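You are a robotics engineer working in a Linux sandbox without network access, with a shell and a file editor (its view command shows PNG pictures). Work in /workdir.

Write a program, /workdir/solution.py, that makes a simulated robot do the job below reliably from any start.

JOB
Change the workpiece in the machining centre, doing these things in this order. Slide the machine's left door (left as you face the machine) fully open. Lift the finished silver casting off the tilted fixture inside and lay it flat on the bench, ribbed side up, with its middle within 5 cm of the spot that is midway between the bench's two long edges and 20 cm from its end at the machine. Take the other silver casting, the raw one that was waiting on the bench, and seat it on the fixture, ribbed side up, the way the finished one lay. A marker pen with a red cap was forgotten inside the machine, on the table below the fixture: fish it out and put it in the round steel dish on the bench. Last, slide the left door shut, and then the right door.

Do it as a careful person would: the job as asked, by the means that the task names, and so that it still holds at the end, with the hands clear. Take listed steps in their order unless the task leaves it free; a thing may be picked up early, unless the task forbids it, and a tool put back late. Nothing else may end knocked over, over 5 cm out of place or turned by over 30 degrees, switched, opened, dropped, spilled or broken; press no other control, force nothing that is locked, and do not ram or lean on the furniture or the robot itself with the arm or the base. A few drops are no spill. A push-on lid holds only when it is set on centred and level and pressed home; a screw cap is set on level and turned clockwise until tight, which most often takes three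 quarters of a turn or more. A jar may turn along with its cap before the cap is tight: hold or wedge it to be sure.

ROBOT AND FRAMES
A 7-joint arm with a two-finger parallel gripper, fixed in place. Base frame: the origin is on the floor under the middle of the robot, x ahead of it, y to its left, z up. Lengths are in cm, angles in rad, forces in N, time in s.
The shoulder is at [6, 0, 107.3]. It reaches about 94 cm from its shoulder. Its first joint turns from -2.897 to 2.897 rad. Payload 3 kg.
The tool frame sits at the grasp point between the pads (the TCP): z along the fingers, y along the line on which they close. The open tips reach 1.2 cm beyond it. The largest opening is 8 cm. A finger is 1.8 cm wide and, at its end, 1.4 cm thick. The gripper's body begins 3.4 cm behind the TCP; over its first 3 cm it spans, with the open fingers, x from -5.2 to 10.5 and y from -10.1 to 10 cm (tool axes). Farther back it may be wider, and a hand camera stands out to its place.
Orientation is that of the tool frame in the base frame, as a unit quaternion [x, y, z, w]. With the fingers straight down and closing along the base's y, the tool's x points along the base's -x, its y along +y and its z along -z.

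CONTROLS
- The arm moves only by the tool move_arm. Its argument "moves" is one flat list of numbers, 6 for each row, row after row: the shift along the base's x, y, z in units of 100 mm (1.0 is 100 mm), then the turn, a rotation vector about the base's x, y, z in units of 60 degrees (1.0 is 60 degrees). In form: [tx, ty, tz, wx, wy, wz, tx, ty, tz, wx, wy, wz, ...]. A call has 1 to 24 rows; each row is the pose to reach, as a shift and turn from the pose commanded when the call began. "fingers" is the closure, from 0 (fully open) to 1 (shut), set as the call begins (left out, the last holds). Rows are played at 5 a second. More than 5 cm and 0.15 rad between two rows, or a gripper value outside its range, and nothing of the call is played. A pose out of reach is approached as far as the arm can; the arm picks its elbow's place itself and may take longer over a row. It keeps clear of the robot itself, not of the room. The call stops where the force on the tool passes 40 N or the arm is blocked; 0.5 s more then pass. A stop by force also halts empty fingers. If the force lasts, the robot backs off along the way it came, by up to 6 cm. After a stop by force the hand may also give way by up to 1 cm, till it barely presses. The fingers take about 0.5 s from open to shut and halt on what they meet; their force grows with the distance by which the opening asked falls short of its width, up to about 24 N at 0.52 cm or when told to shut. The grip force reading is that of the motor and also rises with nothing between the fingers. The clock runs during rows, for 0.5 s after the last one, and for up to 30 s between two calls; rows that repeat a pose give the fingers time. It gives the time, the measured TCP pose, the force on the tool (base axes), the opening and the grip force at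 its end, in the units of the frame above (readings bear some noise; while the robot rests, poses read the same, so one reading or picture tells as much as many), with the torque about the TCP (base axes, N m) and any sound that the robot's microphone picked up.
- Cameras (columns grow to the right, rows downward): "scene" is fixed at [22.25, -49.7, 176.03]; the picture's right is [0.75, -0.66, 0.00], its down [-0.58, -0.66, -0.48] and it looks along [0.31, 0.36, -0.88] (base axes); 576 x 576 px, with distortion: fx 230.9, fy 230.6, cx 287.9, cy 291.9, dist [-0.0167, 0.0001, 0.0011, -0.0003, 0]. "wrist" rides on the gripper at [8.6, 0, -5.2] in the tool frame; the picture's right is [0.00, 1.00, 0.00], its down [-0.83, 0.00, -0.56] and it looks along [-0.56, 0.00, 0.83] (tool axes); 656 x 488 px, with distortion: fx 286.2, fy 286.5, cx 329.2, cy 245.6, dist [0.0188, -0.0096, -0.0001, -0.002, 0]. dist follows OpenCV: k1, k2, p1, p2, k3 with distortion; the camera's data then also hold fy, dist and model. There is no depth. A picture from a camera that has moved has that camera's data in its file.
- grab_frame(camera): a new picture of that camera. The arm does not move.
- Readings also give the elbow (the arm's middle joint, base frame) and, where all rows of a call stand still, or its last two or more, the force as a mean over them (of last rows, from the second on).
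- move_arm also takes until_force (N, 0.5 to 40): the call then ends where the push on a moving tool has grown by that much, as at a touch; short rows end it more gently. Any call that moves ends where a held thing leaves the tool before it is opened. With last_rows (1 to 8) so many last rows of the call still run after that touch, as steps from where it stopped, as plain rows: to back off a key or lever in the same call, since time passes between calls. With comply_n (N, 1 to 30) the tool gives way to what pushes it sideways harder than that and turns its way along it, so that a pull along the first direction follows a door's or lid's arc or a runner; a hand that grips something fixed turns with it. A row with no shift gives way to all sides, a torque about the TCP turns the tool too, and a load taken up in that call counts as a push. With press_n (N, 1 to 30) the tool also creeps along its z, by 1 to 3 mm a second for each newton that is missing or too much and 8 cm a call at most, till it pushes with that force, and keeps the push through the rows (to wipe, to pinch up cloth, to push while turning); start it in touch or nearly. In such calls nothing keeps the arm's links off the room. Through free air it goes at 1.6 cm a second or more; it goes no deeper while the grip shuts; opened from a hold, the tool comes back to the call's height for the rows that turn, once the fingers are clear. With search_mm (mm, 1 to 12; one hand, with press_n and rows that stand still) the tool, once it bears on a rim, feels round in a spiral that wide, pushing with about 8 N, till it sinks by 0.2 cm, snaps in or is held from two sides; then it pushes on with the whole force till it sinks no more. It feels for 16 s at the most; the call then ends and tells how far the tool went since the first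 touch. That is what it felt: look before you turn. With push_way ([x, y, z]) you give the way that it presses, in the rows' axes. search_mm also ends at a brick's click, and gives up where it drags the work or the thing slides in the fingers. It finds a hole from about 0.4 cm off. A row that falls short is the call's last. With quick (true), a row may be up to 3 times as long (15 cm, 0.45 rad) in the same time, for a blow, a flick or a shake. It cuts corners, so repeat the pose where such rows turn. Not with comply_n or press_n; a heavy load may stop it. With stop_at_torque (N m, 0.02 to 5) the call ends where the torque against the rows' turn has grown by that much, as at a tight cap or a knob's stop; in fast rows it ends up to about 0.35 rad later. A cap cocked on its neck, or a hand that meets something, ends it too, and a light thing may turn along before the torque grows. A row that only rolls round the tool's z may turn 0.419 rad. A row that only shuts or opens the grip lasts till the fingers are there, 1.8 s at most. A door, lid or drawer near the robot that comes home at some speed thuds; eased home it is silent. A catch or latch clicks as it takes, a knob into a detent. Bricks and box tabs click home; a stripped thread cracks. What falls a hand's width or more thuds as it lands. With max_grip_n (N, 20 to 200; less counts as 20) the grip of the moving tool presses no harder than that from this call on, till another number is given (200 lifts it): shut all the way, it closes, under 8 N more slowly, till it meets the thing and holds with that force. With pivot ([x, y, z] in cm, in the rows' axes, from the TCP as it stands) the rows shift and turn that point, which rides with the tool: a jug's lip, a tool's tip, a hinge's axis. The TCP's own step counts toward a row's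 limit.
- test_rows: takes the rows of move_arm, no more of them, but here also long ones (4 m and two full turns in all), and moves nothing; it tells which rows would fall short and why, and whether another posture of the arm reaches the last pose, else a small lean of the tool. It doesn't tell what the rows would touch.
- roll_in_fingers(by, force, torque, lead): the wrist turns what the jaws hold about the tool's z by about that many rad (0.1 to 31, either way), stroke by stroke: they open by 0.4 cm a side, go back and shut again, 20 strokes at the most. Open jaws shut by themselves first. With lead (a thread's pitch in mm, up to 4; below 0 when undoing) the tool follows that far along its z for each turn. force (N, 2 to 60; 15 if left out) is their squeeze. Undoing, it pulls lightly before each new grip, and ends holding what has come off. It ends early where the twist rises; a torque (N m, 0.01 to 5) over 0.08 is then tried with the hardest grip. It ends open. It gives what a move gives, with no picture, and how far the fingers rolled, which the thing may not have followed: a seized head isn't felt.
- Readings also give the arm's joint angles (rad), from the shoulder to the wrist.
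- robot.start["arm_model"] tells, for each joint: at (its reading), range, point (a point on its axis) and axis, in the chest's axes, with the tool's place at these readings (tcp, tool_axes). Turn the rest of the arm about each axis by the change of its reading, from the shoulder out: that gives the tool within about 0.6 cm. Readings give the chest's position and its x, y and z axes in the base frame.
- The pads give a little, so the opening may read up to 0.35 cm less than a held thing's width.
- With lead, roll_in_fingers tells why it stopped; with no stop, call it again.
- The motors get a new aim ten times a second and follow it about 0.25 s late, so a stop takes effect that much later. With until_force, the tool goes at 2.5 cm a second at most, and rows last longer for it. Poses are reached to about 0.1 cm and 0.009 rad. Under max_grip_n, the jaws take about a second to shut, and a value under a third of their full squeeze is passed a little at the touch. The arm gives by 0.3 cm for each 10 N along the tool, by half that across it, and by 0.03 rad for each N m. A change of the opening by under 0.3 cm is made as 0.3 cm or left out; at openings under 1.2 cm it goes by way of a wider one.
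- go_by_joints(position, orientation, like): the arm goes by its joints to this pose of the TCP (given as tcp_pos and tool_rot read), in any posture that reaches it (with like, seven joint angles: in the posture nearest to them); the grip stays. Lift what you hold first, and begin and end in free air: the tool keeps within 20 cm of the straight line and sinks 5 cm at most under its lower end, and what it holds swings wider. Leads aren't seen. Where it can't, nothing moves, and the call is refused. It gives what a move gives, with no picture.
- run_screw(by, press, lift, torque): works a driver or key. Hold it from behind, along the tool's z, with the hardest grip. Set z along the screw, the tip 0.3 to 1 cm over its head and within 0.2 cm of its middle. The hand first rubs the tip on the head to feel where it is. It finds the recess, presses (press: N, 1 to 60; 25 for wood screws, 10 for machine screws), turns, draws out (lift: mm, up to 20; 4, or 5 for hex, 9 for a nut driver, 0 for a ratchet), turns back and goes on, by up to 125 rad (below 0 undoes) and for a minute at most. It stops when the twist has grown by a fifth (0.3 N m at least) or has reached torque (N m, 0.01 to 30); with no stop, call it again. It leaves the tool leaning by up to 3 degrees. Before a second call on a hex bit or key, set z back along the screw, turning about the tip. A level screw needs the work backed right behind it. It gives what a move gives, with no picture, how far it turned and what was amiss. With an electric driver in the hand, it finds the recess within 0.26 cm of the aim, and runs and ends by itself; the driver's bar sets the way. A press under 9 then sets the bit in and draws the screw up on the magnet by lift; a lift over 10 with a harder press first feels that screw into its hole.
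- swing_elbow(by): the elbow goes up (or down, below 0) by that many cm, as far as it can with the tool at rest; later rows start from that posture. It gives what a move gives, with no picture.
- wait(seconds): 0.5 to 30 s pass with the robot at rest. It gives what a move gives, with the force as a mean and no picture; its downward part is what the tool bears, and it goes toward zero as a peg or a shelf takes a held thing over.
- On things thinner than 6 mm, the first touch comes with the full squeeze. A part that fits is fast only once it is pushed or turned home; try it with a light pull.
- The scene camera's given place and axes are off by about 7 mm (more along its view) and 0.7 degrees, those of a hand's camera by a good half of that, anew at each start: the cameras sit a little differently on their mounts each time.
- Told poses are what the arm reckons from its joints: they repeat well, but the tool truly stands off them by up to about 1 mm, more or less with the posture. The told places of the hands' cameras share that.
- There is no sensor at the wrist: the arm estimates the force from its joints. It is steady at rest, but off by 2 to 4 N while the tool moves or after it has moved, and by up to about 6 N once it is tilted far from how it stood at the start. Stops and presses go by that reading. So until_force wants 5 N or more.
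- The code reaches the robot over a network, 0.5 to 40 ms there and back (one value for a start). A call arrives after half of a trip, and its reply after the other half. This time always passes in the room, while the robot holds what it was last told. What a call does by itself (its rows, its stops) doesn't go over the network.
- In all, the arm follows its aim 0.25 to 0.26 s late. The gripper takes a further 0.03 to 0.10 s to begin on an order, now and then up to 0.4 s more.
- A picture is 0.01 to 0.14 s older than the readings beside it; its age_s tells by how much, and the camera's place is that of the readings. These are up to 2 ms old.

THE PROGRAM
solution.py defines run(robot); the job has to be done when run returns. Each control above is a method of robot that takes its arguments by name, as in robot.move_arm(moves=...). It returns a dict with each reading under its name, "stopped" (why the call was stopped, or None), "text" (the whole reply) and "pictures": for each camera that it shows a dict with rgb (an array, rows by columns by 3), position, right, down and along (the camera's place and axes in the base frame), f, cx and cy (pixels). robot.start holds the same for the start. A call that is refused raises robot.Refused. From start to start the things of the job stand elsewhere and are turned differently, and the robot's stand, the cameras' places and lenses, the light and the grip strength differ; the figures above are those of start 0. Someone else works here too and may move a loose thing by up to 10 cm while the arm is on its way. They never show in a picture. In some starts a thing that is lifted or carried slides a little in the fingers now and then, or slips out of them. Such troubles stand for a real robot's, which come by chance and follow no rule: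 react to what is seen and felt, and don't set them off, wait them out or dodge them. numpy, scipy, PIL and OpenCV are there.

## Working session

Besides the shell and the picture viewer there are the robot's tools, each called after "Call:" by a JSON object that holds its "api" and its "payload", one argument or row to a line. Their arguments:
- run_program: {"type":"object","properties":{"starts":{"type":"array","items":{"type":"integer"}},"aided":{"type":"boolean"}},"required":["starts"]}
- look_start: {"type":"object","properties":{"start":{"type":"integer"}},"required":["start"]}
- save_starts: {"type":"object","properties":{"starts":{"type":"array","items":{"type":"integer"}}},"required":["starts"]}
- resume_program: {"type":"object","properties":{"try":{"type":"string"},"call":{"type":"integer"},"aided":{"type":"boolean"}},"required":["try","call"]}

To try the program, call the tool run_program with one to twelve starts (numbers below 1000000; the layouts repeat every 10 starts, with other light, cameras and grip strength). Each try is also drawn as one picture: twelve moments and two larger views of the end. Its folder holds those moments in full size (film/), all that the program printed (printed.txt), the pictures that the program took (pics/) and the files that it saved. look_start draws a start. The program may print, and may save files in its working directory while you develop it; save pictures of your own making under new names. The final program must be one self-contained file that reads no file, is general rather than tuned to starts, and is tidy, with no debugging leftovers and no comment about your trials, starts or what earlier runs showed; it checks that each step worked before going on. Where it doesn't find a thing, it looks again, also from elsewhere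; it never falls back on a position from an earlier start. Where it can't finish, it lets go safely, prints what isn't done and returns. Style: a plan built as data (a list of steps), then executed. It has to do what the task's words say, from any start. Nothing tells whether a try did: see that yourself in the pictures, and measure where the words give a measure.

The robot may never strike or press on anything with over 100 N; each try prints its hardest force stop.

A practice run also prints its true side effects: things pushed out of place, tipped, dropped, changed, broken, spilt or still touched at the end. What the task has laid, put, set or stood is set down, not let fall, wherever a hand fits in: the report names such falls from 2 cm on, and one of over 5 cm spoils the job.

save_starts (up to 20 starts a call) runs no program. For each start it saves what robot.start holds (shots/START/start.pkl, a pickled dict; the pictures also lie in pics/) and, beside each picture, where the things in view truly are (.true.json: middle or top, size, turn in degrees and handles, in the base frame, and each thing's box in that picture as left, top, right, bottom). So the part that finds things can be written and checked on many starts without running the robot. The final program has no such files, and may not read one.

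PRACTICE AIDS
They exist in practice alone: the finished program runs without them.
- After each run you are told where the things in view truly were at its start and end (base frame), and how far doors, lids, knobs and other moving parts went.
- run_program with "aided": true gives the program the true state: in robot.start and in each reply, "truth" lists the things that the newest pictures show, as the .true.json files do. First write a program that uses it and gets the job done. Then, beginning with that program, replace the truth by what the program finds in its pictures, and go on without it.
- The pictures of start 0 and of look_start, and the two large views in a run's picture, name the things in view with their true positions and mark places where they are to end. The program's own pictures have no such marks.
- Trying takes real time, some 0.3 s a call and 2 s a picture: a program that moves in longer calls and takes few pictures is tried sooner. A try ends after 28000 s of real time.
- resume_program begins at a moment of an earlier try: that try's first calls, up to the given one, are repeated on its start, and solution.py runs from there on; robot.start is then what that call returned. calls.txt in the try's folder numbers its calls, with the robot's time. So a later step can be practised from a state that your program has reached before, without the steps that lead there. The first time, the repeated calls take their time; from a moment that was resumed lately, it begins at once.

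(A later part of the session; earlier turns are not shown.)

```bash
cd /workdir; cat src/d_machine.py src/e_bench.py src/f_arm.py
```

```text
# --------------------------------------------------------------- the machine
# Its frame lies on the floor, midway between the handles of the shut doors,
# with x into the machine and y to the left.

SEAT_TILT = 35.0
SEAT = shift(49.2, 8.05, 125.5) @ turn("z", -90) @ turn("x", SEAT_TILT)
MOUNT_SPREAD = np.array([0.5, 0.5, 0.5, 0.007, 0.007, 0.007])
LEFT, RIGHT = 1, -1
SHUT, OPEN = 0.0, 44.8
HANDLE_RADIUS = 1.1
DOOR_EDGES = [(4.4, -5.8), (4.7, -3.8), (5.6, 9.1)]  # about the handle, y away from the other door
TABLE_TOP = 92.0
PLATE = shift(36.9, 6.0, 100.5) @ turn("y", -SEAT_TILT)
OBSTACLES = [  # boxes: frame, lowest corner, highest corner
    (PLATE, (0, -29, -3), (60, 29, 0)),  # the fixture's plate
    (PLATE, (1.5, -9.5, 0), (12, 1.5, 21)),  # its front clamp
    (np.eye(4), (27.2, -50, 80), (90, 50, TABLE_TOP - 1)),  # the table
    (np.eye(4), (5, -50, 70), (27.2, 50, 87.5)),  # the way cover
    (np.eye(4), (12.5, -60, 80), (90, -22.8, 134)),  # the rotary drive
    (np.eye(4), (27.2, 36, 80), (90, 60, 134))]  # its tailstock


def machine_under(casting):
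    """The machine's frame, given the casting on its fixture."""
    return flat([*casting[:2, 3], 0], heading(casting[:3, 0]) + 90) @ shift(*-SEAT[:2, 3])


def survey(views, machine):
    """Fit the machine's frame and the hand camera's mount to views of the seated casting."""
    def unpack(x):
        for view in views:
            view.corrected(x[:6] * MOUNT_SPREAD)
        askew = twist(np.r_[0, 0, x[6] * 0.05, x[7:9] * 0.003, 0])
        return pose([x[9], x[10], 0]) @ machine @ turn("z", x[11]) @ SEAT @ askew

    def misfit(x):
        casting = unpack(x)
        errors = np.concatenate([view.misfit(casting, m) for view, m in zip(views, measured)])
        return np.r_[np.sign(errors) * np.sqrt(np.log1p((errors / 0.5) ** 2)) / 3, x[:9]]

    x, fits = np.zeros(12), [casting_near(view, machine @ SEAT, 2.5)[0] for view in views]
    for _ in range(3):
        measured = [view.measure(T, CASTING, 2.0) for view, T in zip(views, fits)]
        x = least_squares(misfit, x).x
        fits = [unpack(x)] * len(views)
    quality = min(view.share(fits[0], m, 0.7) for view, m in zip(views, measured))
    return machine_under(fits[0]), x[:6] * MOUNT_SPREAD, quality


def handle_y(side, slid):
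    return side * (6.0 + slid)


def find_door(view, machine, side):
    """How far a door is slid open, and how well the picture bears that out."""
    flank = HANDLE_RADIUS * toward(heading(machine[:3, :3].T @ view.place[:3, 2]) + 90)[:2]
    uprights = [flank, -flank, *[(x, side * y) for x, y in DOOR_EDGES]]
    shape = np.vstack([line((*xy, 121), (*xy, 137), 0.5) for xy in uprights])
    slides = span(SHUT - 1.5, OPEN + 1.5, 0.05)
    scores = view.match(combine(machine, shifts([0], handle_y(side, slides))), shape, 1.5)
    return slides[scores.argmax()], scores.max()


def room_in_machine(points):
    """The least distance from points, given in the machine's frame, to what stands inside it."""
    room = np.inf
    for frame, low, high in OBSTACLES:
        local = apply(inverse(frame), points)
        beyond = np.maximum(np.subtract(low, local), np.subtract(local, high))
        distance = np.linalg.norm(np.maximum(beyond, 0), axis=1) + np.minimum(beyond.max(axis=1), 0)
        room = min(room, distance.min())
    return room


# ------------------------------------------------- the bench, the dish, the pen
# The bench's frame lies on its top, at the middle of its end at the machine, with x off that end.

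BENCH_TOP, BENCH_WIDTH = 72.0, 76.0
BENCH_FROM_MACHINE = shift(-13.0, 66.0, BENCH_TOP)  # the middle of the area searched for it
SPOT = np.array([-20.0, 0.0, HALF_THICKNESS])
DISH_RADIUS, DISH_HEIGHT = 7.45, 4.2
DISH = np.vstack([circle(0, 0, DISH_HEIGHT, DISH_RADIUS, 0.8), circle(0, 0, 1.2, 6.45, 1.6)])
PEN_RADIUS = 0.9
CAP_MIDDLE = 4.35  # a pen's frame lies at its middle, with x toward its cap


def patch(along, across):
    return np.array(list(itertools.product(along, across)))


CAP, BARREL = span(2.3, 6.4, 0.82), span(-5.6, 1.5, 1.18)
PEN_PATCHES = [  # 0 for red or 1 for white, weight, places along and across the pen
    (0, 1.0, patch([*CAP, -6.4], (-0.55, 0, 0.55))),
    (0, -0.5, patch(CAP, (-1.35, 1.35))),
    (0, -0.5, patch((-7.2, -5.6, 1.5, 7.2), (-0.4, 0, 0.4))),
    (1, 0.4, patch(BARREL, (-0.55, 0, 0.55))),
    (1, -0.4, patch(BARREL, (-1.35, 1.35)))]


def find_bench(view, guess):
    """The bench's frame from its end and its two long edges, and the weakest one's score."""
    half = BENCH_WIDTH / 2
    edges = [line((0, -half, 0), (0, half, 0), 2.5), line((0, -half, 0), (-50, -half, 0), 1.7),
             line((0, half, 0), (-50, half, 0), 1.7)]
    for reach, angle, blur in ((16, 8, 3.0), (1.6, 1.0, 1.0)):
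        near = span(-reach, reach, reach / 16)
        poses = combine(guess, shifts(near, near), turns("z", span(-angle, angle, angle / 5)))
        guess = poses[view.match(poses, np.vstack(edges), blur).argmax()]
    return guess, min(view.match(guess[None], edge, 1.0)[0] for edge in edges)


def find_dish(view, bench, castings):
    """The dish anywhere on the bench's nearer half. Returns its pose and score."""
    xs, ys = span(-70, 0, 0.5), span(-BENCH_WIDTH / 2, BENCH_WIDTH / 2, 0.5)
    poses = combine(bench, shifts(xs, ys))
    scores = view.match(poses, DISH, 2.0) * away_from(poses, castings)
    near, found = span(-0.6, 0.6, 0.1), []
    for T in poses[peaks(scores.reshape(len(xs), len(ys)), 4)]:
        close = combine(T, shifts(near, near))
        scores = view.match(close, DISH, 0.7)
        found.append((close[scores.argmax()], scores.max()))
    return max(found, key=lambda fit: fit[1])


def room_beside(casting, others, dish):
    """The least distance on the bench from a casting to other castings and to the dish."""
    outline = np.float32(apply(casting, RIM)[:, :2])
    points = [(p, 0.0) for T in others for p in apply(T, RIM[::2])] + [(dish[:3, 3], DISH_RADIUS)]
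    return min(-cv2.pointPolygonTest(outline, tuple(p[:2]), True) - r for p, r in points)


def pen_colours(view):
    """How red and how white each pixel is."""
    rgb = cv2.GaussianBlur(view.rgb, (0, 0), 0.8)
    red = (rgb[..., 0] - rgb[..., 1:].max(axis=2)) / (rgb[..., 0] + 15)
    return np.clip(red * 2.5 - 0.25, 0, 1), np.log(rgb.min(axis=2) + 12)


def best_pen(view, poses):
    """The one of the poses at which the picture looks most like the pen, and its score."""
    colours = pen_colours(view)
    middle, along = poses[:, None, :3, 3], poses[:, None, :3, 0]
    across = unit(np.cross(along, middle - view.place[:3, 3]))
    scores = np.zeros((2, len(poses)))
    for colour, weight, places in PEN_PATCHES:
        pixels = view.project(middle + places[:, :1] * along + places[:, 1:] * across)
        pixels = np.clip(pixels, 0, np.array(view.grey.shape[::-1]) - 1)
        scores[colour] += weight * view.sample(colours[colour], pixels).mean(axis=1)
    total = scores[0] + np.minimum(scores[1], scores[0])
    return poses[total.argmax()], total.max()


def find_pen(view, height):
    """The pen lying level at a height, from the red patches in a picture."""
    red = np.uint8(pen_colours(view)[0] > 0.5) * view.free
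    _, _, stats, middles = cv2.connectedComponentsWithStats(red)
    caps = [view.cast(p, height) for p in middles[1:][stats[1:, cv2.CC_STAT_AREA] > 20]]
    if not caps:
        return None, 0.0
    near = span(-1, 1, 0.5)
    T, _ = best_pen(view, combine([pose(cap) for cap in caps], shifts(near, near),
                                  turns("z", span(0, 355, 5)), shift(-CAP_MIDDLE)))
    near = span(-0.6, 0.6, 0.1)
    return best_pen(view, combine(T, shifts(near, near), turns("z", span(-6, 6, 1))))


def pen_in_fingers(view, tool, held):
    """The pen in the grip, where it may have swung or slid."""
    return best_pen(view, combine(tool, turns("y", span(-30, 30, 2)), held,
                                  shifts(span(-3, 3, 0.15), (-0.15, 0, 0.15))))



# ------------------------------------------------------------------- the arm

SHOULDER = np.array([6.0, 0.0, 107.3])
OPENING = 8.0
CAMERA = pose([8.6, 0, -5.2]) @ turn("y", -34.2) @ turn("z", 90)  # in the tool frame
ROWS_PER_CALL, RAMP = 24, 5


def bearing(position):
    """The heading of a place as seen from the shoulder."""
    return heading(np.asarray(position) - SHOULDER)


def radius(position):
    return np.linalg.norm((np.asarray(position) - SHOULDER)[:2])


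def lean_and_yaw(T):
    """A tool pose's lean from straight down, and its yaw on the turn that the wrist can make."""
    axis = np.cross([0, 0, -1.0], T[:3, 2]) + 1e-12
    lean = unit(axis) * math.acos(np.clip(-T[2, 2], -1, 1))
    yaw = heading(Rotation.from_rotvec(-lean).apply(-T[:3, 0]))
    return lean, bearing(T[:3, 3]) + 43 - wrap(bearing(T[:3, 3]) - yaw + 43)


def wrist_turn(T):
    """About what the last joint reads at a pose, in degrees."""
    return bearing(T[:3, 3]) - lean_and_yaw(T)[1]


def stretch(T):
    """Distance from the shoulder to the wrist; the arm is straight at 71.9 cm."""
    joint = apply(T, [0, 0, -20.7]) - SHOULDER
    along = joint @ T[:3, 2]
    return math.hypot(along, math.sqrt(joint @ joint - along ** 2) - 8.8)


def reachable(T):
    return stretch(T) < 71.1 and -192 < wrist_turn(T) < 100


def viewpoint(eye, target, roll=0.0):
    """The tool pose that shows a target, above the fingers, to a camera at eye."""
    ray = unit(np.asarray(target, float) - eye)
    T = hand([0, 0, 0], heading(ray), math.degrees(math.acos(-ray[2])) - 24)
    T = twist(np.r_[0, 0, 0, ray * math.radians(roll)]) @ T
    return pose(eye - apply(T, CAMERA[:3, 3])) @ T


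def between(A, B, t):
    """The pose a share t of the way from A to B."""
    (lean_a, yaw_a), (lean_b, yaw_b) = lean_and_yaw(A), lean_and_yaw(B)
    place, lean = A[:3, 3] + t * (B[:3, 3] - A[:3, 3]), lean_a + t * (lean_b - lean_a)
    return twist(np.r_[place, lean]) @ hand([0, 0, 0], yaw_a + t * (yaw_b - yaw_a))


def rows_needed(A, B, step):
    """How many rows lead from A to B at step cm, and a like turn, a row."""
    angle = 8 * math.radians(gap(A, between(A, B, 1 / 8))[1])
    return max(gap(A, B)[0] / step, angle / min(0.125, 0.04 * step))


def eased(count):
    """Shares of a way, row by row, that start and end slowly."""
    speeds = np.minimum(1, np.minimum(np.arange(1, count + 1), np.arange(count, 0, -1)) / RAMP)
    return np.cumsum(speeds) / speeds.sum()


class Arm:
    """The robot's controls, in poses."""

    def __init__(self, robot):
        self.robot = robot
        self.reading = robot.start
        self.mount_error = np.zeros(6)
        self.top_step = 4.0

    @property
    def tool(self):
        return pose(self.reading["tcp_pos"], Rotation.from_quat(self.reading["tool_rot"]).as_matrix())

    @property
    def jaws(self):
        return self.reading["gripper_width"]

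    @property
    def force(self):
        return np.array(self.reading["force"])

    def play(self, rows, **options):
        start, moves = self.tool, []
        for T in rows:
            moves += [*(T[:3, 3] - start[:3, 3]) / 10, *rotation_between(start, T) * 3 / math.pi]
        self.reading = self.robot.move_arm(moves=[float(v) for v in moves], **options)
        return self.reading["stopped"]

    def move(self, target, step=4.0):
        """Move smoothly through free air and check that the hand got there."""
        step = min(step, self.top_step)
        calls = math.ceil(rows_needed(self.tool, target, step) / (ROWS_PER_CALL - RAMP) + 1e-6)
        for left in range(calls, 0, -1):
            start, end = self.tool, between(self.tool, target, 1 / left)
            count = min(math.ceil(rows_needed(start, end, step)) + RAMP - 1, ROWS_PER_CALL)
            stopped = self.play([between(start, end, t) for t in eased(count)])
            distance, angle = gap(self.tool, end)
            if stopped or distance > 1.8 or angle > 5:
                raise StepFailed(stopped or "the arm fell short of a pose")

    def feel(self, target, force, step=0.4):
        """Move slowly, up to a touch. Tells whether there was one."""
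        start = self.tool
        count = int(np.clip(math.ceil(rows_needed(start, target, step)), 1, ROWS_PER_CALL))
        rows = [between(start, target, (i + 1) / count) for i in range(count)]
        return bool(self.play(rows, until_force=force))

    def set_jaws(self, width):
        self.reading = self.robot.move_arm(moves=[0.0] * 18, fingers=float(1 - width / OPENING))
        return self.jaws

    def rest(self):
        self.reading = self.robot.wait(seconds=0.5)

    def look(self):
        """A picture from the hand's camera, with the arm at rest."""
        self.rest()
        picture = self.robot.grab_frame(camera="wrist")["pictures"]["wrist"]
        return View(picture, self.jaws).corrected(self.mount_error)

    def look_from(self, T):
        self.move(T)
        return self.look()

    def overview(self):
        return View(self.robot.grab_frame(camera="scene")["pictures"]["scene"])

    def raise_elbow(self):
        self.reading = self.robot.swing_elbow(by=30)
```

```bash
cd /workdir; cat src/g_job.py
```

```text
# ------------------------------------------------------------------- the job

PORCH = (-12, 22, 135)  # in free air before the open machine, in its frame
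OVER_BENCH = (-33, 38, 112)
LOOK_ROUND = (-45, -20, -70, 10, -100)  # headings from the shoulder
SURVEY_VIEWS = [((-8, -21, 150), 0), ((5, -25, 150), 35), ((5, -21, 150), -35)]  # eye, roll
BENCH_VIEWS = [((-41, 24, 130), (-38, 58, 72)), ((-54, 22, 126), (-42, 56, 72))]  # eye, target
TABLE_VIEWS = [((11, 0, 122), (32, 0, 93)), ((8, 16, 122), (30, 12, 93)),
               ((6, -8, 124), (28, -10, 93))]
RING_GRIPS = [hand([2.54, -1.41, 1.12], yaw) for yaw in (264.5, 84.5)]  # astride the bore's wall
RING_WALL, RING_OPENING = (0.95, 1.65), 2.6
CLAMP_CLEARANCE = 9.7
ALL_ROUND = span(-180, 177, 3)
HAND_POINTS = np.vstack([
    shifts((-3.3, 3.3), span(-10.2, 10.2, 1.7), span(-10, -3.4, 1.1))[:, :3, 3],
    shifts((-5.2, 10.5), (-2.5, 0, 2.5), span(-10, -3.4, 2.2))[:, :3, 3],
    *[circle(0, 0, z, 5.5, 2.5)[:, :3] for z in span(-30, -10, 2.5)]])


def require(condition, problem):
    if not condition:
        raise StepFailed(problem)


def within(value, limits):
    return limits[0] <= value <= limits[1]


def raised(T, height):
    return shift(z=height) @ T


def leaned(T, degrees):
    """A pose tipped outward, as seen from the shoulder, about its own origin."""
    axis = toward(bearing(T[:3, 3]) - 90) * math.radians(degrees)
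    return pose(T[:3, 3], Rotation.from_rotvec(axis).as_matrix() @ T[:3, :3])


class Job:
    """What has been seen so far, and the actions and checks that the plan is made of."""

    def __init__(self, robot):
        self.arm = Arm(robot)
        self.machine = self.seat = self.bench = self.dish = self.pen = None
        self.sharpness = 0.0  # the share of a casting's edges that this camera shows
        self.castings = {}
        self.doors = {LEFT: SHUT, RIGHT: OPEN}  # where to look for them first
        self.held = None  # the pose of the thing in the fingers, in the tool frame
        self.trail = []  # the way back out of a tight place

    # Getting about

    def at(self, point):
        return apply(self.machine, point)

    def station(self, point, like=None):
        """The hand upright at a point of the machine's frame, its wrist turned as in a pose."""
        place = self.at(point)
        return hand(place, bearing(place) - (0 if like is None else wrist_turn(like)))

    def travel(self, T):
        """Move through free air, round the robot where the way leads to or from the bench."""
        start, end = (apply(inverse(self.machine), P[:3, 3])[1] for P in (self.arm.tool, T))
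        for point in sorted([PORCH, OVER_BENCH], reverse=start < end):
            if min(start, end) < point[1] - 2 < max(start, end) - 4:
                self.arm.move(self.station(point, like=T))
                self.arm.raise_elbow()
        self.arm.move(T)

    def go_in(self, *poses, step=3.0):
        for T in poses:
            self.trail.append(self.arm.tool)
            self.arm.move(T, step=step)

    def go_out(self, step=3.0):
        while self.trail:
            self.arm.move(self.trail[-1], step=step)
            self.trail.pop()

    def look_from(self, eye, target, roll=0.0):
        self.travel(viewpoint(eye, target, roll))
        return self.arm.look()

    def convincing(self, quality):
        return quality > 0.72 * self.sharpness

    # The machine and its doors

    def spot_machine(self):
        """The machine's rough frame, from a look round with the arm drawn in."""
        way = bearing(self.arm.tool[:3, 3])
        self.arm.move(hand(SHOULDER + 22 * toward(way) + [0, 0, 40], way))
        for way in LOOK_ROUND:
            middle = np.append((SHOULDER + 78 * toward(way))[:2], SEAT[2, 3])
            view = self.arm.look_from(viewpoint(SHOULDER + 15 * toward(way) + [0, 0, 43], middle))
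            rough, _ = search_casting(view, middle, 33, SEAT_TILT, way - 90 + span(-45, 45, 3))
            casting, quality = casting_near(view, rough, 1.0)
            if quality > 0.33:
                return machine_under(casting)
        raise StepFailed("no casting was seen on the fixture")

    def find_machine(self):
        self.arm.set_jaws(OPENING)
        self.machine = self.spot_machine()
        self.trail = [self.arm.tool]
        views = [self.arm.look_from(viewpoint(self.at(eye), self.at(SEAT[:3, 3]), roll))
                 for eye, roll in SURVEY_VIEWS]
        self.machine, self.arm.mount_error, self.sharpness = survey(views, self.machine)
        self.seat = self.machine @ SEAT
        self.go_out()

    def machine_is_found(self):
        return self.sharpness > 0.33

    def handle_grip(self, side, slid):
        """The hand turns with the door, to keep clear of what stands beside the opening."""
        return self.machine @ hand([0, handle_y(side, slid), 136.5], side * 0.85 * slid, 65)

    def see_door(self, side):
        """Look for a door until it is seen from straight before its handle."""
        for guess in (self.doors[side], OPEN / 2, SHUT, OPEN):
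            for _ in range(2):
                grip = self.handle_grip(side, guess)
                eye = grip[:3, 3] - 22 * toward(heading(grip[:3, 2]))
                slid, score = find_door(self.look_from(eye, grip[:3, 3] - [0, 0, 5]),
                                        self.machine, side)
                if score > 0.3 and abs(slid - guess) < 3:
                    self.doors[side] = slid
                    return slid
                guess = np.clip(slid, SHUT, OPEN)
        raise StepFailed("the door's handle was not found")

    def slide_door(self, side, end):
        arm, slid = self.arm, self.see_door(side)
        arm.set_jaws(5.5)
        arm.move(backed(self.handle_grip(side, slid), 10))
        self.go_in(self.handle_grip(side, slid), step=2)
        require(abs(arm.set_jaws(0) - 2 * HANDLE_RADIUS) < 0.5, "the fingers missed the handle")
        way = 1 if end == OPEN else -1
        try:
            if abs(end - slid) > 3:
                arm.move(self.handle_grip(side, end - 2.5 * way), step=2)
            arm.feel(self.handle_grip(side, end + 1.5 * way), 25, step=0.3)
        finally:
            self.trail = [backed(arm.tool, 10)]
            self.doors[side] = abs(apply(inverse(self.machine), arm.tool[:3, 3])[1]) - handle_y(1, 0)
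        arm.set_jaws(5.5)
        self.go_out()

    def door_is(self, side, end):
        return abs(self.see_door(side) - end) < 0.8

    # The bench

    def find_bench(self):
        for eye, target in BENCH_VIEWS:
            view = self.look_from(self.at(eye), self.at(target))
            bench, score = find_bench(view, self.machine @ BENCH_FROM_MACHINE)
            if score > 0.25:
                self.bench = bench
                self.see_casting_on_bench("raw", view)
                self.see_dish(view)
                return

    def bench_is_found(self):
        return self.dish is not None

    def bench_views(self, last_seen, first):
        """Pictures to look for a thing in: the one at hand, one from close by, then wide ones."""
        if first is not None:
            yield first
        if last_seen is not None:
            place = last_seen[:3, 3]
            eye = SHOULDER + np.clip(radius(place) - 22, 40, 62) * toward(bearing(place))
            yield self.look_from(np.append(eye[:2], BENCH_TOP + 37), place)
        for eye, target in BENCH_VIEWS:
            yield self.look_from(self.at(eye), self.at(target))

    def castings_beside(self, name):
        return [T for other, T in self.castings.items() if other != name and T[2, 3] < 80]

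    def see_casting_on_bench(self, name, view=None):
        middle = apply(self.bench, [-45, -10, HALF_THICKNESS])
        for view in self.bench_views(self.castings.get(name), view):
            rough, _ = search_casting(view, middle, 48, 0, ALL_ROUND, self.castings_beside(name))
            T, quality = casting_near(view, rough, 1.0)
            if self.convincing(quality):
                self.castings[name] = T
                return T
        raise StepFailed(f"the {name} casting was not found on the bench")

    def see_dish(self, view=None):
        for view in self.bench_views(self.dish, view):
            dish, score = find_dish(view, self.bench, self.castings_beside(None))
            if score > 0.42:
                self.dish = dish
                return view
        raise StepFailed("the dish was not found")

    # The castings

    def see_casting_near(self, guess):
        """The casting close below the hand."""
        view = self.arm.look()
        T, quality = settle_casting(view, guess)
        if not self.convincing(quality) or quality < 0.6:
            T, quality = max((T, quality), casting_near(view, guess, 1.5), key=lambda fit: fit[1])
        require(self.convincing(quality), "the casting is not where it was seen")
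        return T

    def see_casting_in_fingers(self):
        view, tool = self.arm.look(), self.arm.tool
        if not within(self.arm.jaws, RING_WALL):
            self.held = None
            raise StepFailed("the casting is no longer in the fingers")
        T, quality = settle_casting(view, tool @ self.held)
        if not self.convincing(quality) or quality < 0.6:
            T, quality = max((T, quality), casting_in_fingers(view, tool, self.held),
                             key=lambda fit: fit[1])
        require(self.convincing(quality), "the casting in the fingers could not be made out")
        self.held = inverse(tool) @ T

    def carrying(self, T):
        """The tool pose that has the held thing at a pose."""
        return T @ inverse(self.held)

    def grip_casting(self, casting, grip):
        """From above the casting, close in on it by eye and grip the wall of its bore."""
        arm = self.arm
        arm.set_jaws(RING_OPENING)
        casting = self.see_casting_near(casting)
        self.go_in(backed(casting @ grip, 2.6), step=2)
        casting = self.see_casting_near(casting)
        arm.move(backed(casting @ grip, 2.2), step=1)
        arm.feel(casting @ grip, 12, step=0.5)
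        require(gap(arm.tool, casting @ grip)[0] < 0.4, "the fingers did not get round the wall")
        require(within(arm.set_jaws(0), RING_WALL), "the fingers missed the bore's wall")
        self.held = inverse(arm.tool) @ casting
        arm.move(backed(arm.tool, 2.0), step=0.7)
        self.see_casting_in_fingers()
        return casting

    def let_go_of_casting(self):
        self.arm.set_jaws(RING_OPENING)
        self.held = None
        self.arm.move(backed(self.arm.tool, 3), step=1)

    def way_to_fixture(self, T):
        """Poses from the porch in to above a tool pose on the fixture, passing over the clamps."""
        above = pose(CLAMP_CLEARANCE * self.seat[:3, 2]) @ T
        before = pose(self.machine[:3, :3] @ [-35, 5, 0]) @ above
        return [self.station(PORCH, like=T), before, above]

    def enter_fixture(self, T):
        porch, *way = self.way_to_fixture(T)
        self.travel(porch)
        self.arm.raise_elbow()
        self.go_in(*way)

    def leave_fixture(self, T):
        self.trail = self.way_to_fixture(T)
        self.go_out(step=2.5)

    def take_off_fixture(self, casting):
        grip = RING_GRIPS[0]
        self.enter_fixture(casting @ grip)
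        casting = self.grip_casting(casting, grip)
        self.leave_fixture(self.carrying(casting))
        return casting

    def draw_nearer(self, name):
        """Hook the shut fingers into a casting's bore and draw it toward the robot."""
        arm, casting = self.arm, self.castings[name]
        bore = apply(casting, [*BORE, 0.9])
        out = toward(bearing(bore))
        hooks = [leaned(hand(bore - 1.5 * out, bearing(bore) + 180), lean) for lean in range(0, 25, 4)]
        hooks = [T for T in hooks if reachable(T)]
        require(hooks, f"the {name} casting lies out of reach")
        distance = max(radius(apply(casting, RING_GRIPS[0][:3, 3])) - 76.5, 2) + 1.5
        arm.set_jaws(0)
        self.travel(raised(hooks[0], 8))
        casting = self.see_casting_near(casting)
        self.trail = [arm.tool]
        require(not arm.feel(hooks[0], 10, step=0.5), "the fingers did not go into the bore")
        arm.move(pose(-distance * out) @ hooks[0], step=0.8)
        arm.move(pose(out) @ arm.tool, step=1)
        self.trail = [raised(arm.tool, 10)]
        self.go_out()

    def take_off_bench(self, name):
        for _ in range(4):
            casting = self.see_casting_on_bench(name)
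            grips = [G for G in RING_GRIPS if reachable(backed(casting @ G, -0.5))]
            if grips:
                break
            self.draw_nearer(name)
        require(grips, f"the {name} casting lies out of reach")
        self.travel(backed(casting @ grips[0], 9))
        self.grip_casting(casting, grips[0])
        self.trail = []
        self.arm.move(backed(self.arm.tool, 18), step=2)

    def landing(self, name, place):
        """Where and how leaned to lay the held casting: near a place and clear of the rest."""
        others, options = self.castings_beside(name), []
        for short, aside, yaw in itertools.product(span(0, 3, 1), span(-2, 2, 2), span(130, 250, 10)):
            offset = apply(turn("z", bearing(place)), [-short, aside, 0])
            T = flat(place + offset, bearing(place) + yaw)
            leans = [a for a in range(0, 21) if reachable(raised(leaned(self.carrying(T), a), -0.5))]
            if leans:
                room = min(room_beside(T, others, self.dish), 4)
                options.append((2 * room - 0.4 * leans[0] - 0.25 * offset @ offset, room, T, leans[0]))
        require(options, "the place on the bench is out of reach")
        _, room, T, lean = max(options, key=lambda option: option[0])
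        require(room > 0.5, "the place on the bench is not free")
        return T, lean

    def lay_on_bench(self, name, place):
        arm = self.arm
        casting, lean = self.landing(name, place)
        self.travel(raised(leaned(self.carrying(casting), lean), 14))
        self.see_casting_in_fingers()
        casting, lean = self.landing(name, place)
        down = leaned(self.carrying(casting), lean)
        arm.move(raised(down, 14))
        self.go_in(raised(down, 2.5 + 0.3 * lean), step=2)
        arm.feel(raised(down, -0.6), 17, step=0.4)
        require(arm.tool[2, 3] < down[2, 3] + 0.8, "the casting met something above the bench")
        self.castings[name] = casting
        self.let_go_of_casting()
        self.go_out()

    def unload(self):
        if self.held is None and "finished" in self.castings:
            self.take_off_bench("finished")
        elif self.held is None:
            self.seat = self.take_off_fixture(self.seat)
        self.lay_on_bench("finished", apply(self.bench, SPOT))

    def finished_lies_on_spot(self):
        T = self.see_casting_on_bench("finished")
        return np.linalg.norm(T[:3, 3] - apply(self.bench, SPOT)) < 4.2 and T[2, 2] > 0.998

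    def is_seated(self, casting):
        distance, angle = gap(casting, self.seat)
        return distance < 0.45 and angle < 1.5

    def load(self):
        arm = self.arm
        if self.held is None and self.castings["raw"][2, 3] > 80:
            self.take_off_fixture(self.castings["raw"])
        elif self.held is None:
            self.take_off_bench("raw")
        self.travel(self.station(PORCH, like=self.carrying(self.seat)))
        self.see_casting_in_fingers()
        self.enter_fixture(self.carrying(self.seat))
        self.see_casting_in_fingers()
        self.go_in(self.carrying(self.seat @ shift(z=4.0)), step=1.5)
        self.see_casting_in_fingers()
        arm.move(self.carrying(self.seat @ shift(z=3.5)), step=1)
        arm.feel(self.carrying(self.seat @ shift(z=-0.5)), 16, step=0.4)
        self.see_casting_in_fingers()
        casting = arm.tool @ self.held
        require(gap(casting, self.seat)[0] < 0.9, "the casting did not go down onto its seat")
        self.let_go_of_casting()
        self.castings["raw"] = self.see_casting_near(casting)
        self.trail.pop()
        self.go_out()

    def raw_is_seated(self):
        return self.is_seated(self.castings["raw"])

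    # The pen

    def see_pen_on_table(self):
        self.travel(self.station((-12, 0, 130)))
        self.trail = [self.arm.tool]
        for eye, target in TABLE_VIEWS:
            view = self.arm.look_from(viewpoint(self.at(eye), self.at(target)))
            pen, score = find_pen(view, TABLE_TOP + PEN_RADIUS)
            if score > 0.9:
                return pen
        raise StepFailed("the pen was not found")

    def pen_grip(self, pen):
        """The grip near the pen's nearer end that leaves the hand most room.

        The hand may stand askew to the pen: the closing fingers turn it into line.
        """
        local, options = inverse(self.machine) @ pen, []
        for yaw, pitch, back in itertools.product(span(-50, 50, 5), span(20, 35, 5), (3.2, 4.2)):
            along = local[:3, 0] * np.sign(local[:3, 0] @ toward(yaw) + 1e-9)
            askew = abs(wrap(heading(along) - yaw))
            T = hand(local[:3, 3] - back * along + [0, 0, 0.75], yaw, pitch)
            room = room_in_machine(apply(T, HAND_POINTS))
            if askew <= 58:
                options.append((min(room, 2.0) - (askew / 45) ** 2 - 0.2 * back, room, T))
        _, room, T = max(options, key=lambda option: option[0])
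        return self.machine @ T, room

    def take_pen(self):
        arm, pen = self.arm, self.see_pen_on_table()
        arm.set_jaws(OPENING)
        outward = self.machine[:3, :3] @ [-1.0, 0, 0]
        grip, room = self.pen_grip(pen)
        self.go_in(pose(9 * outward) @ raised(grip, 7))
        pen, score = find_pen(arm.look(), pen[2, 3])
        require(score > 0.9, "the pen is not where it was seen")
        grip, room = self.pen_grip(pen)
        require(room > 0, "the hand has no room at the pen")
        self.go_in(pose(5 * outward) @ raised(grip, 2.6), raised(grip, 2.6), step=1)
        arm.feel(grip, 10)
        require(within(arm.set_jaws(0), (1.3, 2.3)), "the fingers missed the pen")
        forward = toward(heading(grip[:3, 2]))
        sign = np.sign(pen[:3, 0] @ forward)
        back = np.linalg.norm((pen - grip)[:2, 3])
        middle = np.append((grip[:3, 3] + back * forward)[:2], pen[2, 3])
        self.held = inverse(arm.tool) @ flat(middle, heading(sign * forward))
        arm.move(raised(arm.tool, 1.2), step=0.6)
        self.trail[-1] = pose(12 * outward) @ raised(grip, 2.6)
        self.go_out(step=2)

    def see_pen_in_fingers(self):
        view, tool = self.arm.look(), self.arm.tool
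        if not within(self.arm.jaws, (1.3, 2.3)):
            self.held = None
            raise StepFailed("the pen is no longer in the fingers")
        pen, score = pen_in_fingers(view, tool, self.held)
        if score > 0.5:
            self.held = inverse(tool) @ pen

    def over_dish(self):
        """The tool pose that has the held pen level across the dish, just over the swarf in it."""
        sign = -np.sign(self.held[0, 0])
        place = apply(self.dish, [0, 0, DISH_HEIGHT + 0.4])
        return self.carrying(flat(place, heading(sign * self.bench[:3, 0])))

    def put_pen_away(self):
        arm = self.arm
        if self.held is None:
            self.take_pen()
        self.see_dish()
        self.travel(raised(self.over_dish(), 10))
        self.see_pen_in_fingers()
        self.go_in(raised(self.over_dish(), 2), step=2)
        arm.feel(self.over_dish(), 8)
        arm.set_jaws(arm.jaws + 1.2)
        self.held = None
        self.go_out(step=1.5)

    def pen_is_in_dish(self):
        view = self.see_dish()
        pen, score = find_pen(view, BENCH_TOP + DISH_HEIGHT)
        return score > 0.5 and np.linalg.norm((pen - self.dish)[:2, 3]) < 3.5

    # Ending a try

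    def recover(self):
        """Back out to free air, leaving the fingers shut only on a thing that they carry."""
        if self.held is None and self.arm.jaws < RING_OPENING:
            self.arm.set_jaws(self.arm.jaws + 1.3)
        self.go_out(step=1.5)

    def let_go_safely(self):
        pass


Step = collections.namedtuple("Step", "what act check arguments", defaults=[()])

PLAN = [
    Step("find the machine", Job.find_machine, Job.machine_is_found),
    Step("open the left door", Job.slide_door, Job.door_is, (LEFT, OPEN)),
    Step("find the bench, the raw casting and the dish", Job.find_bench, Job.bench_is_found),
    Step("lay the finished casting on the bench", Job.unload, Job.finished_lies_on_spot),
    Step("seat the raw casting on the fixture", Job.load, Job.raw_is_seated),
    Step("put the pen in the dish", Job.put_pen_away, Job.pen_is_in_dish),
    Step("shut the left door", Job.slide_door, Job.door_is, (LEFT, SHUT)),
    Step("shut the right door", Job.slide_door, Job.door_is, (RIGHT, SHUT)),
]
TRIES = 4


def perform(job, step, refused):
    """Do a step until its check holds. Tells whether it came to that."""
    for _ in range(TRIES):
        try:
            job.recover()
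            step.act(job, *step.arguments)
            require(step.check(job, *step.arguments), "the check after it did not hold")
            return True
        except (StepFailed, refused) as problem:
            print(f"Trouble with '{step.what}': {problem}.")
    return False


def run(robot):
    job = Job(robot)
    for index, step in enumerate(PLAN):
        if not perform(job, step, robot.Refused):
            job.let_go_safely()
            print("Not done:", "; ".join(left.what for left in PLAN[index:]) + ".")
            return
    print("The job is done.")
```

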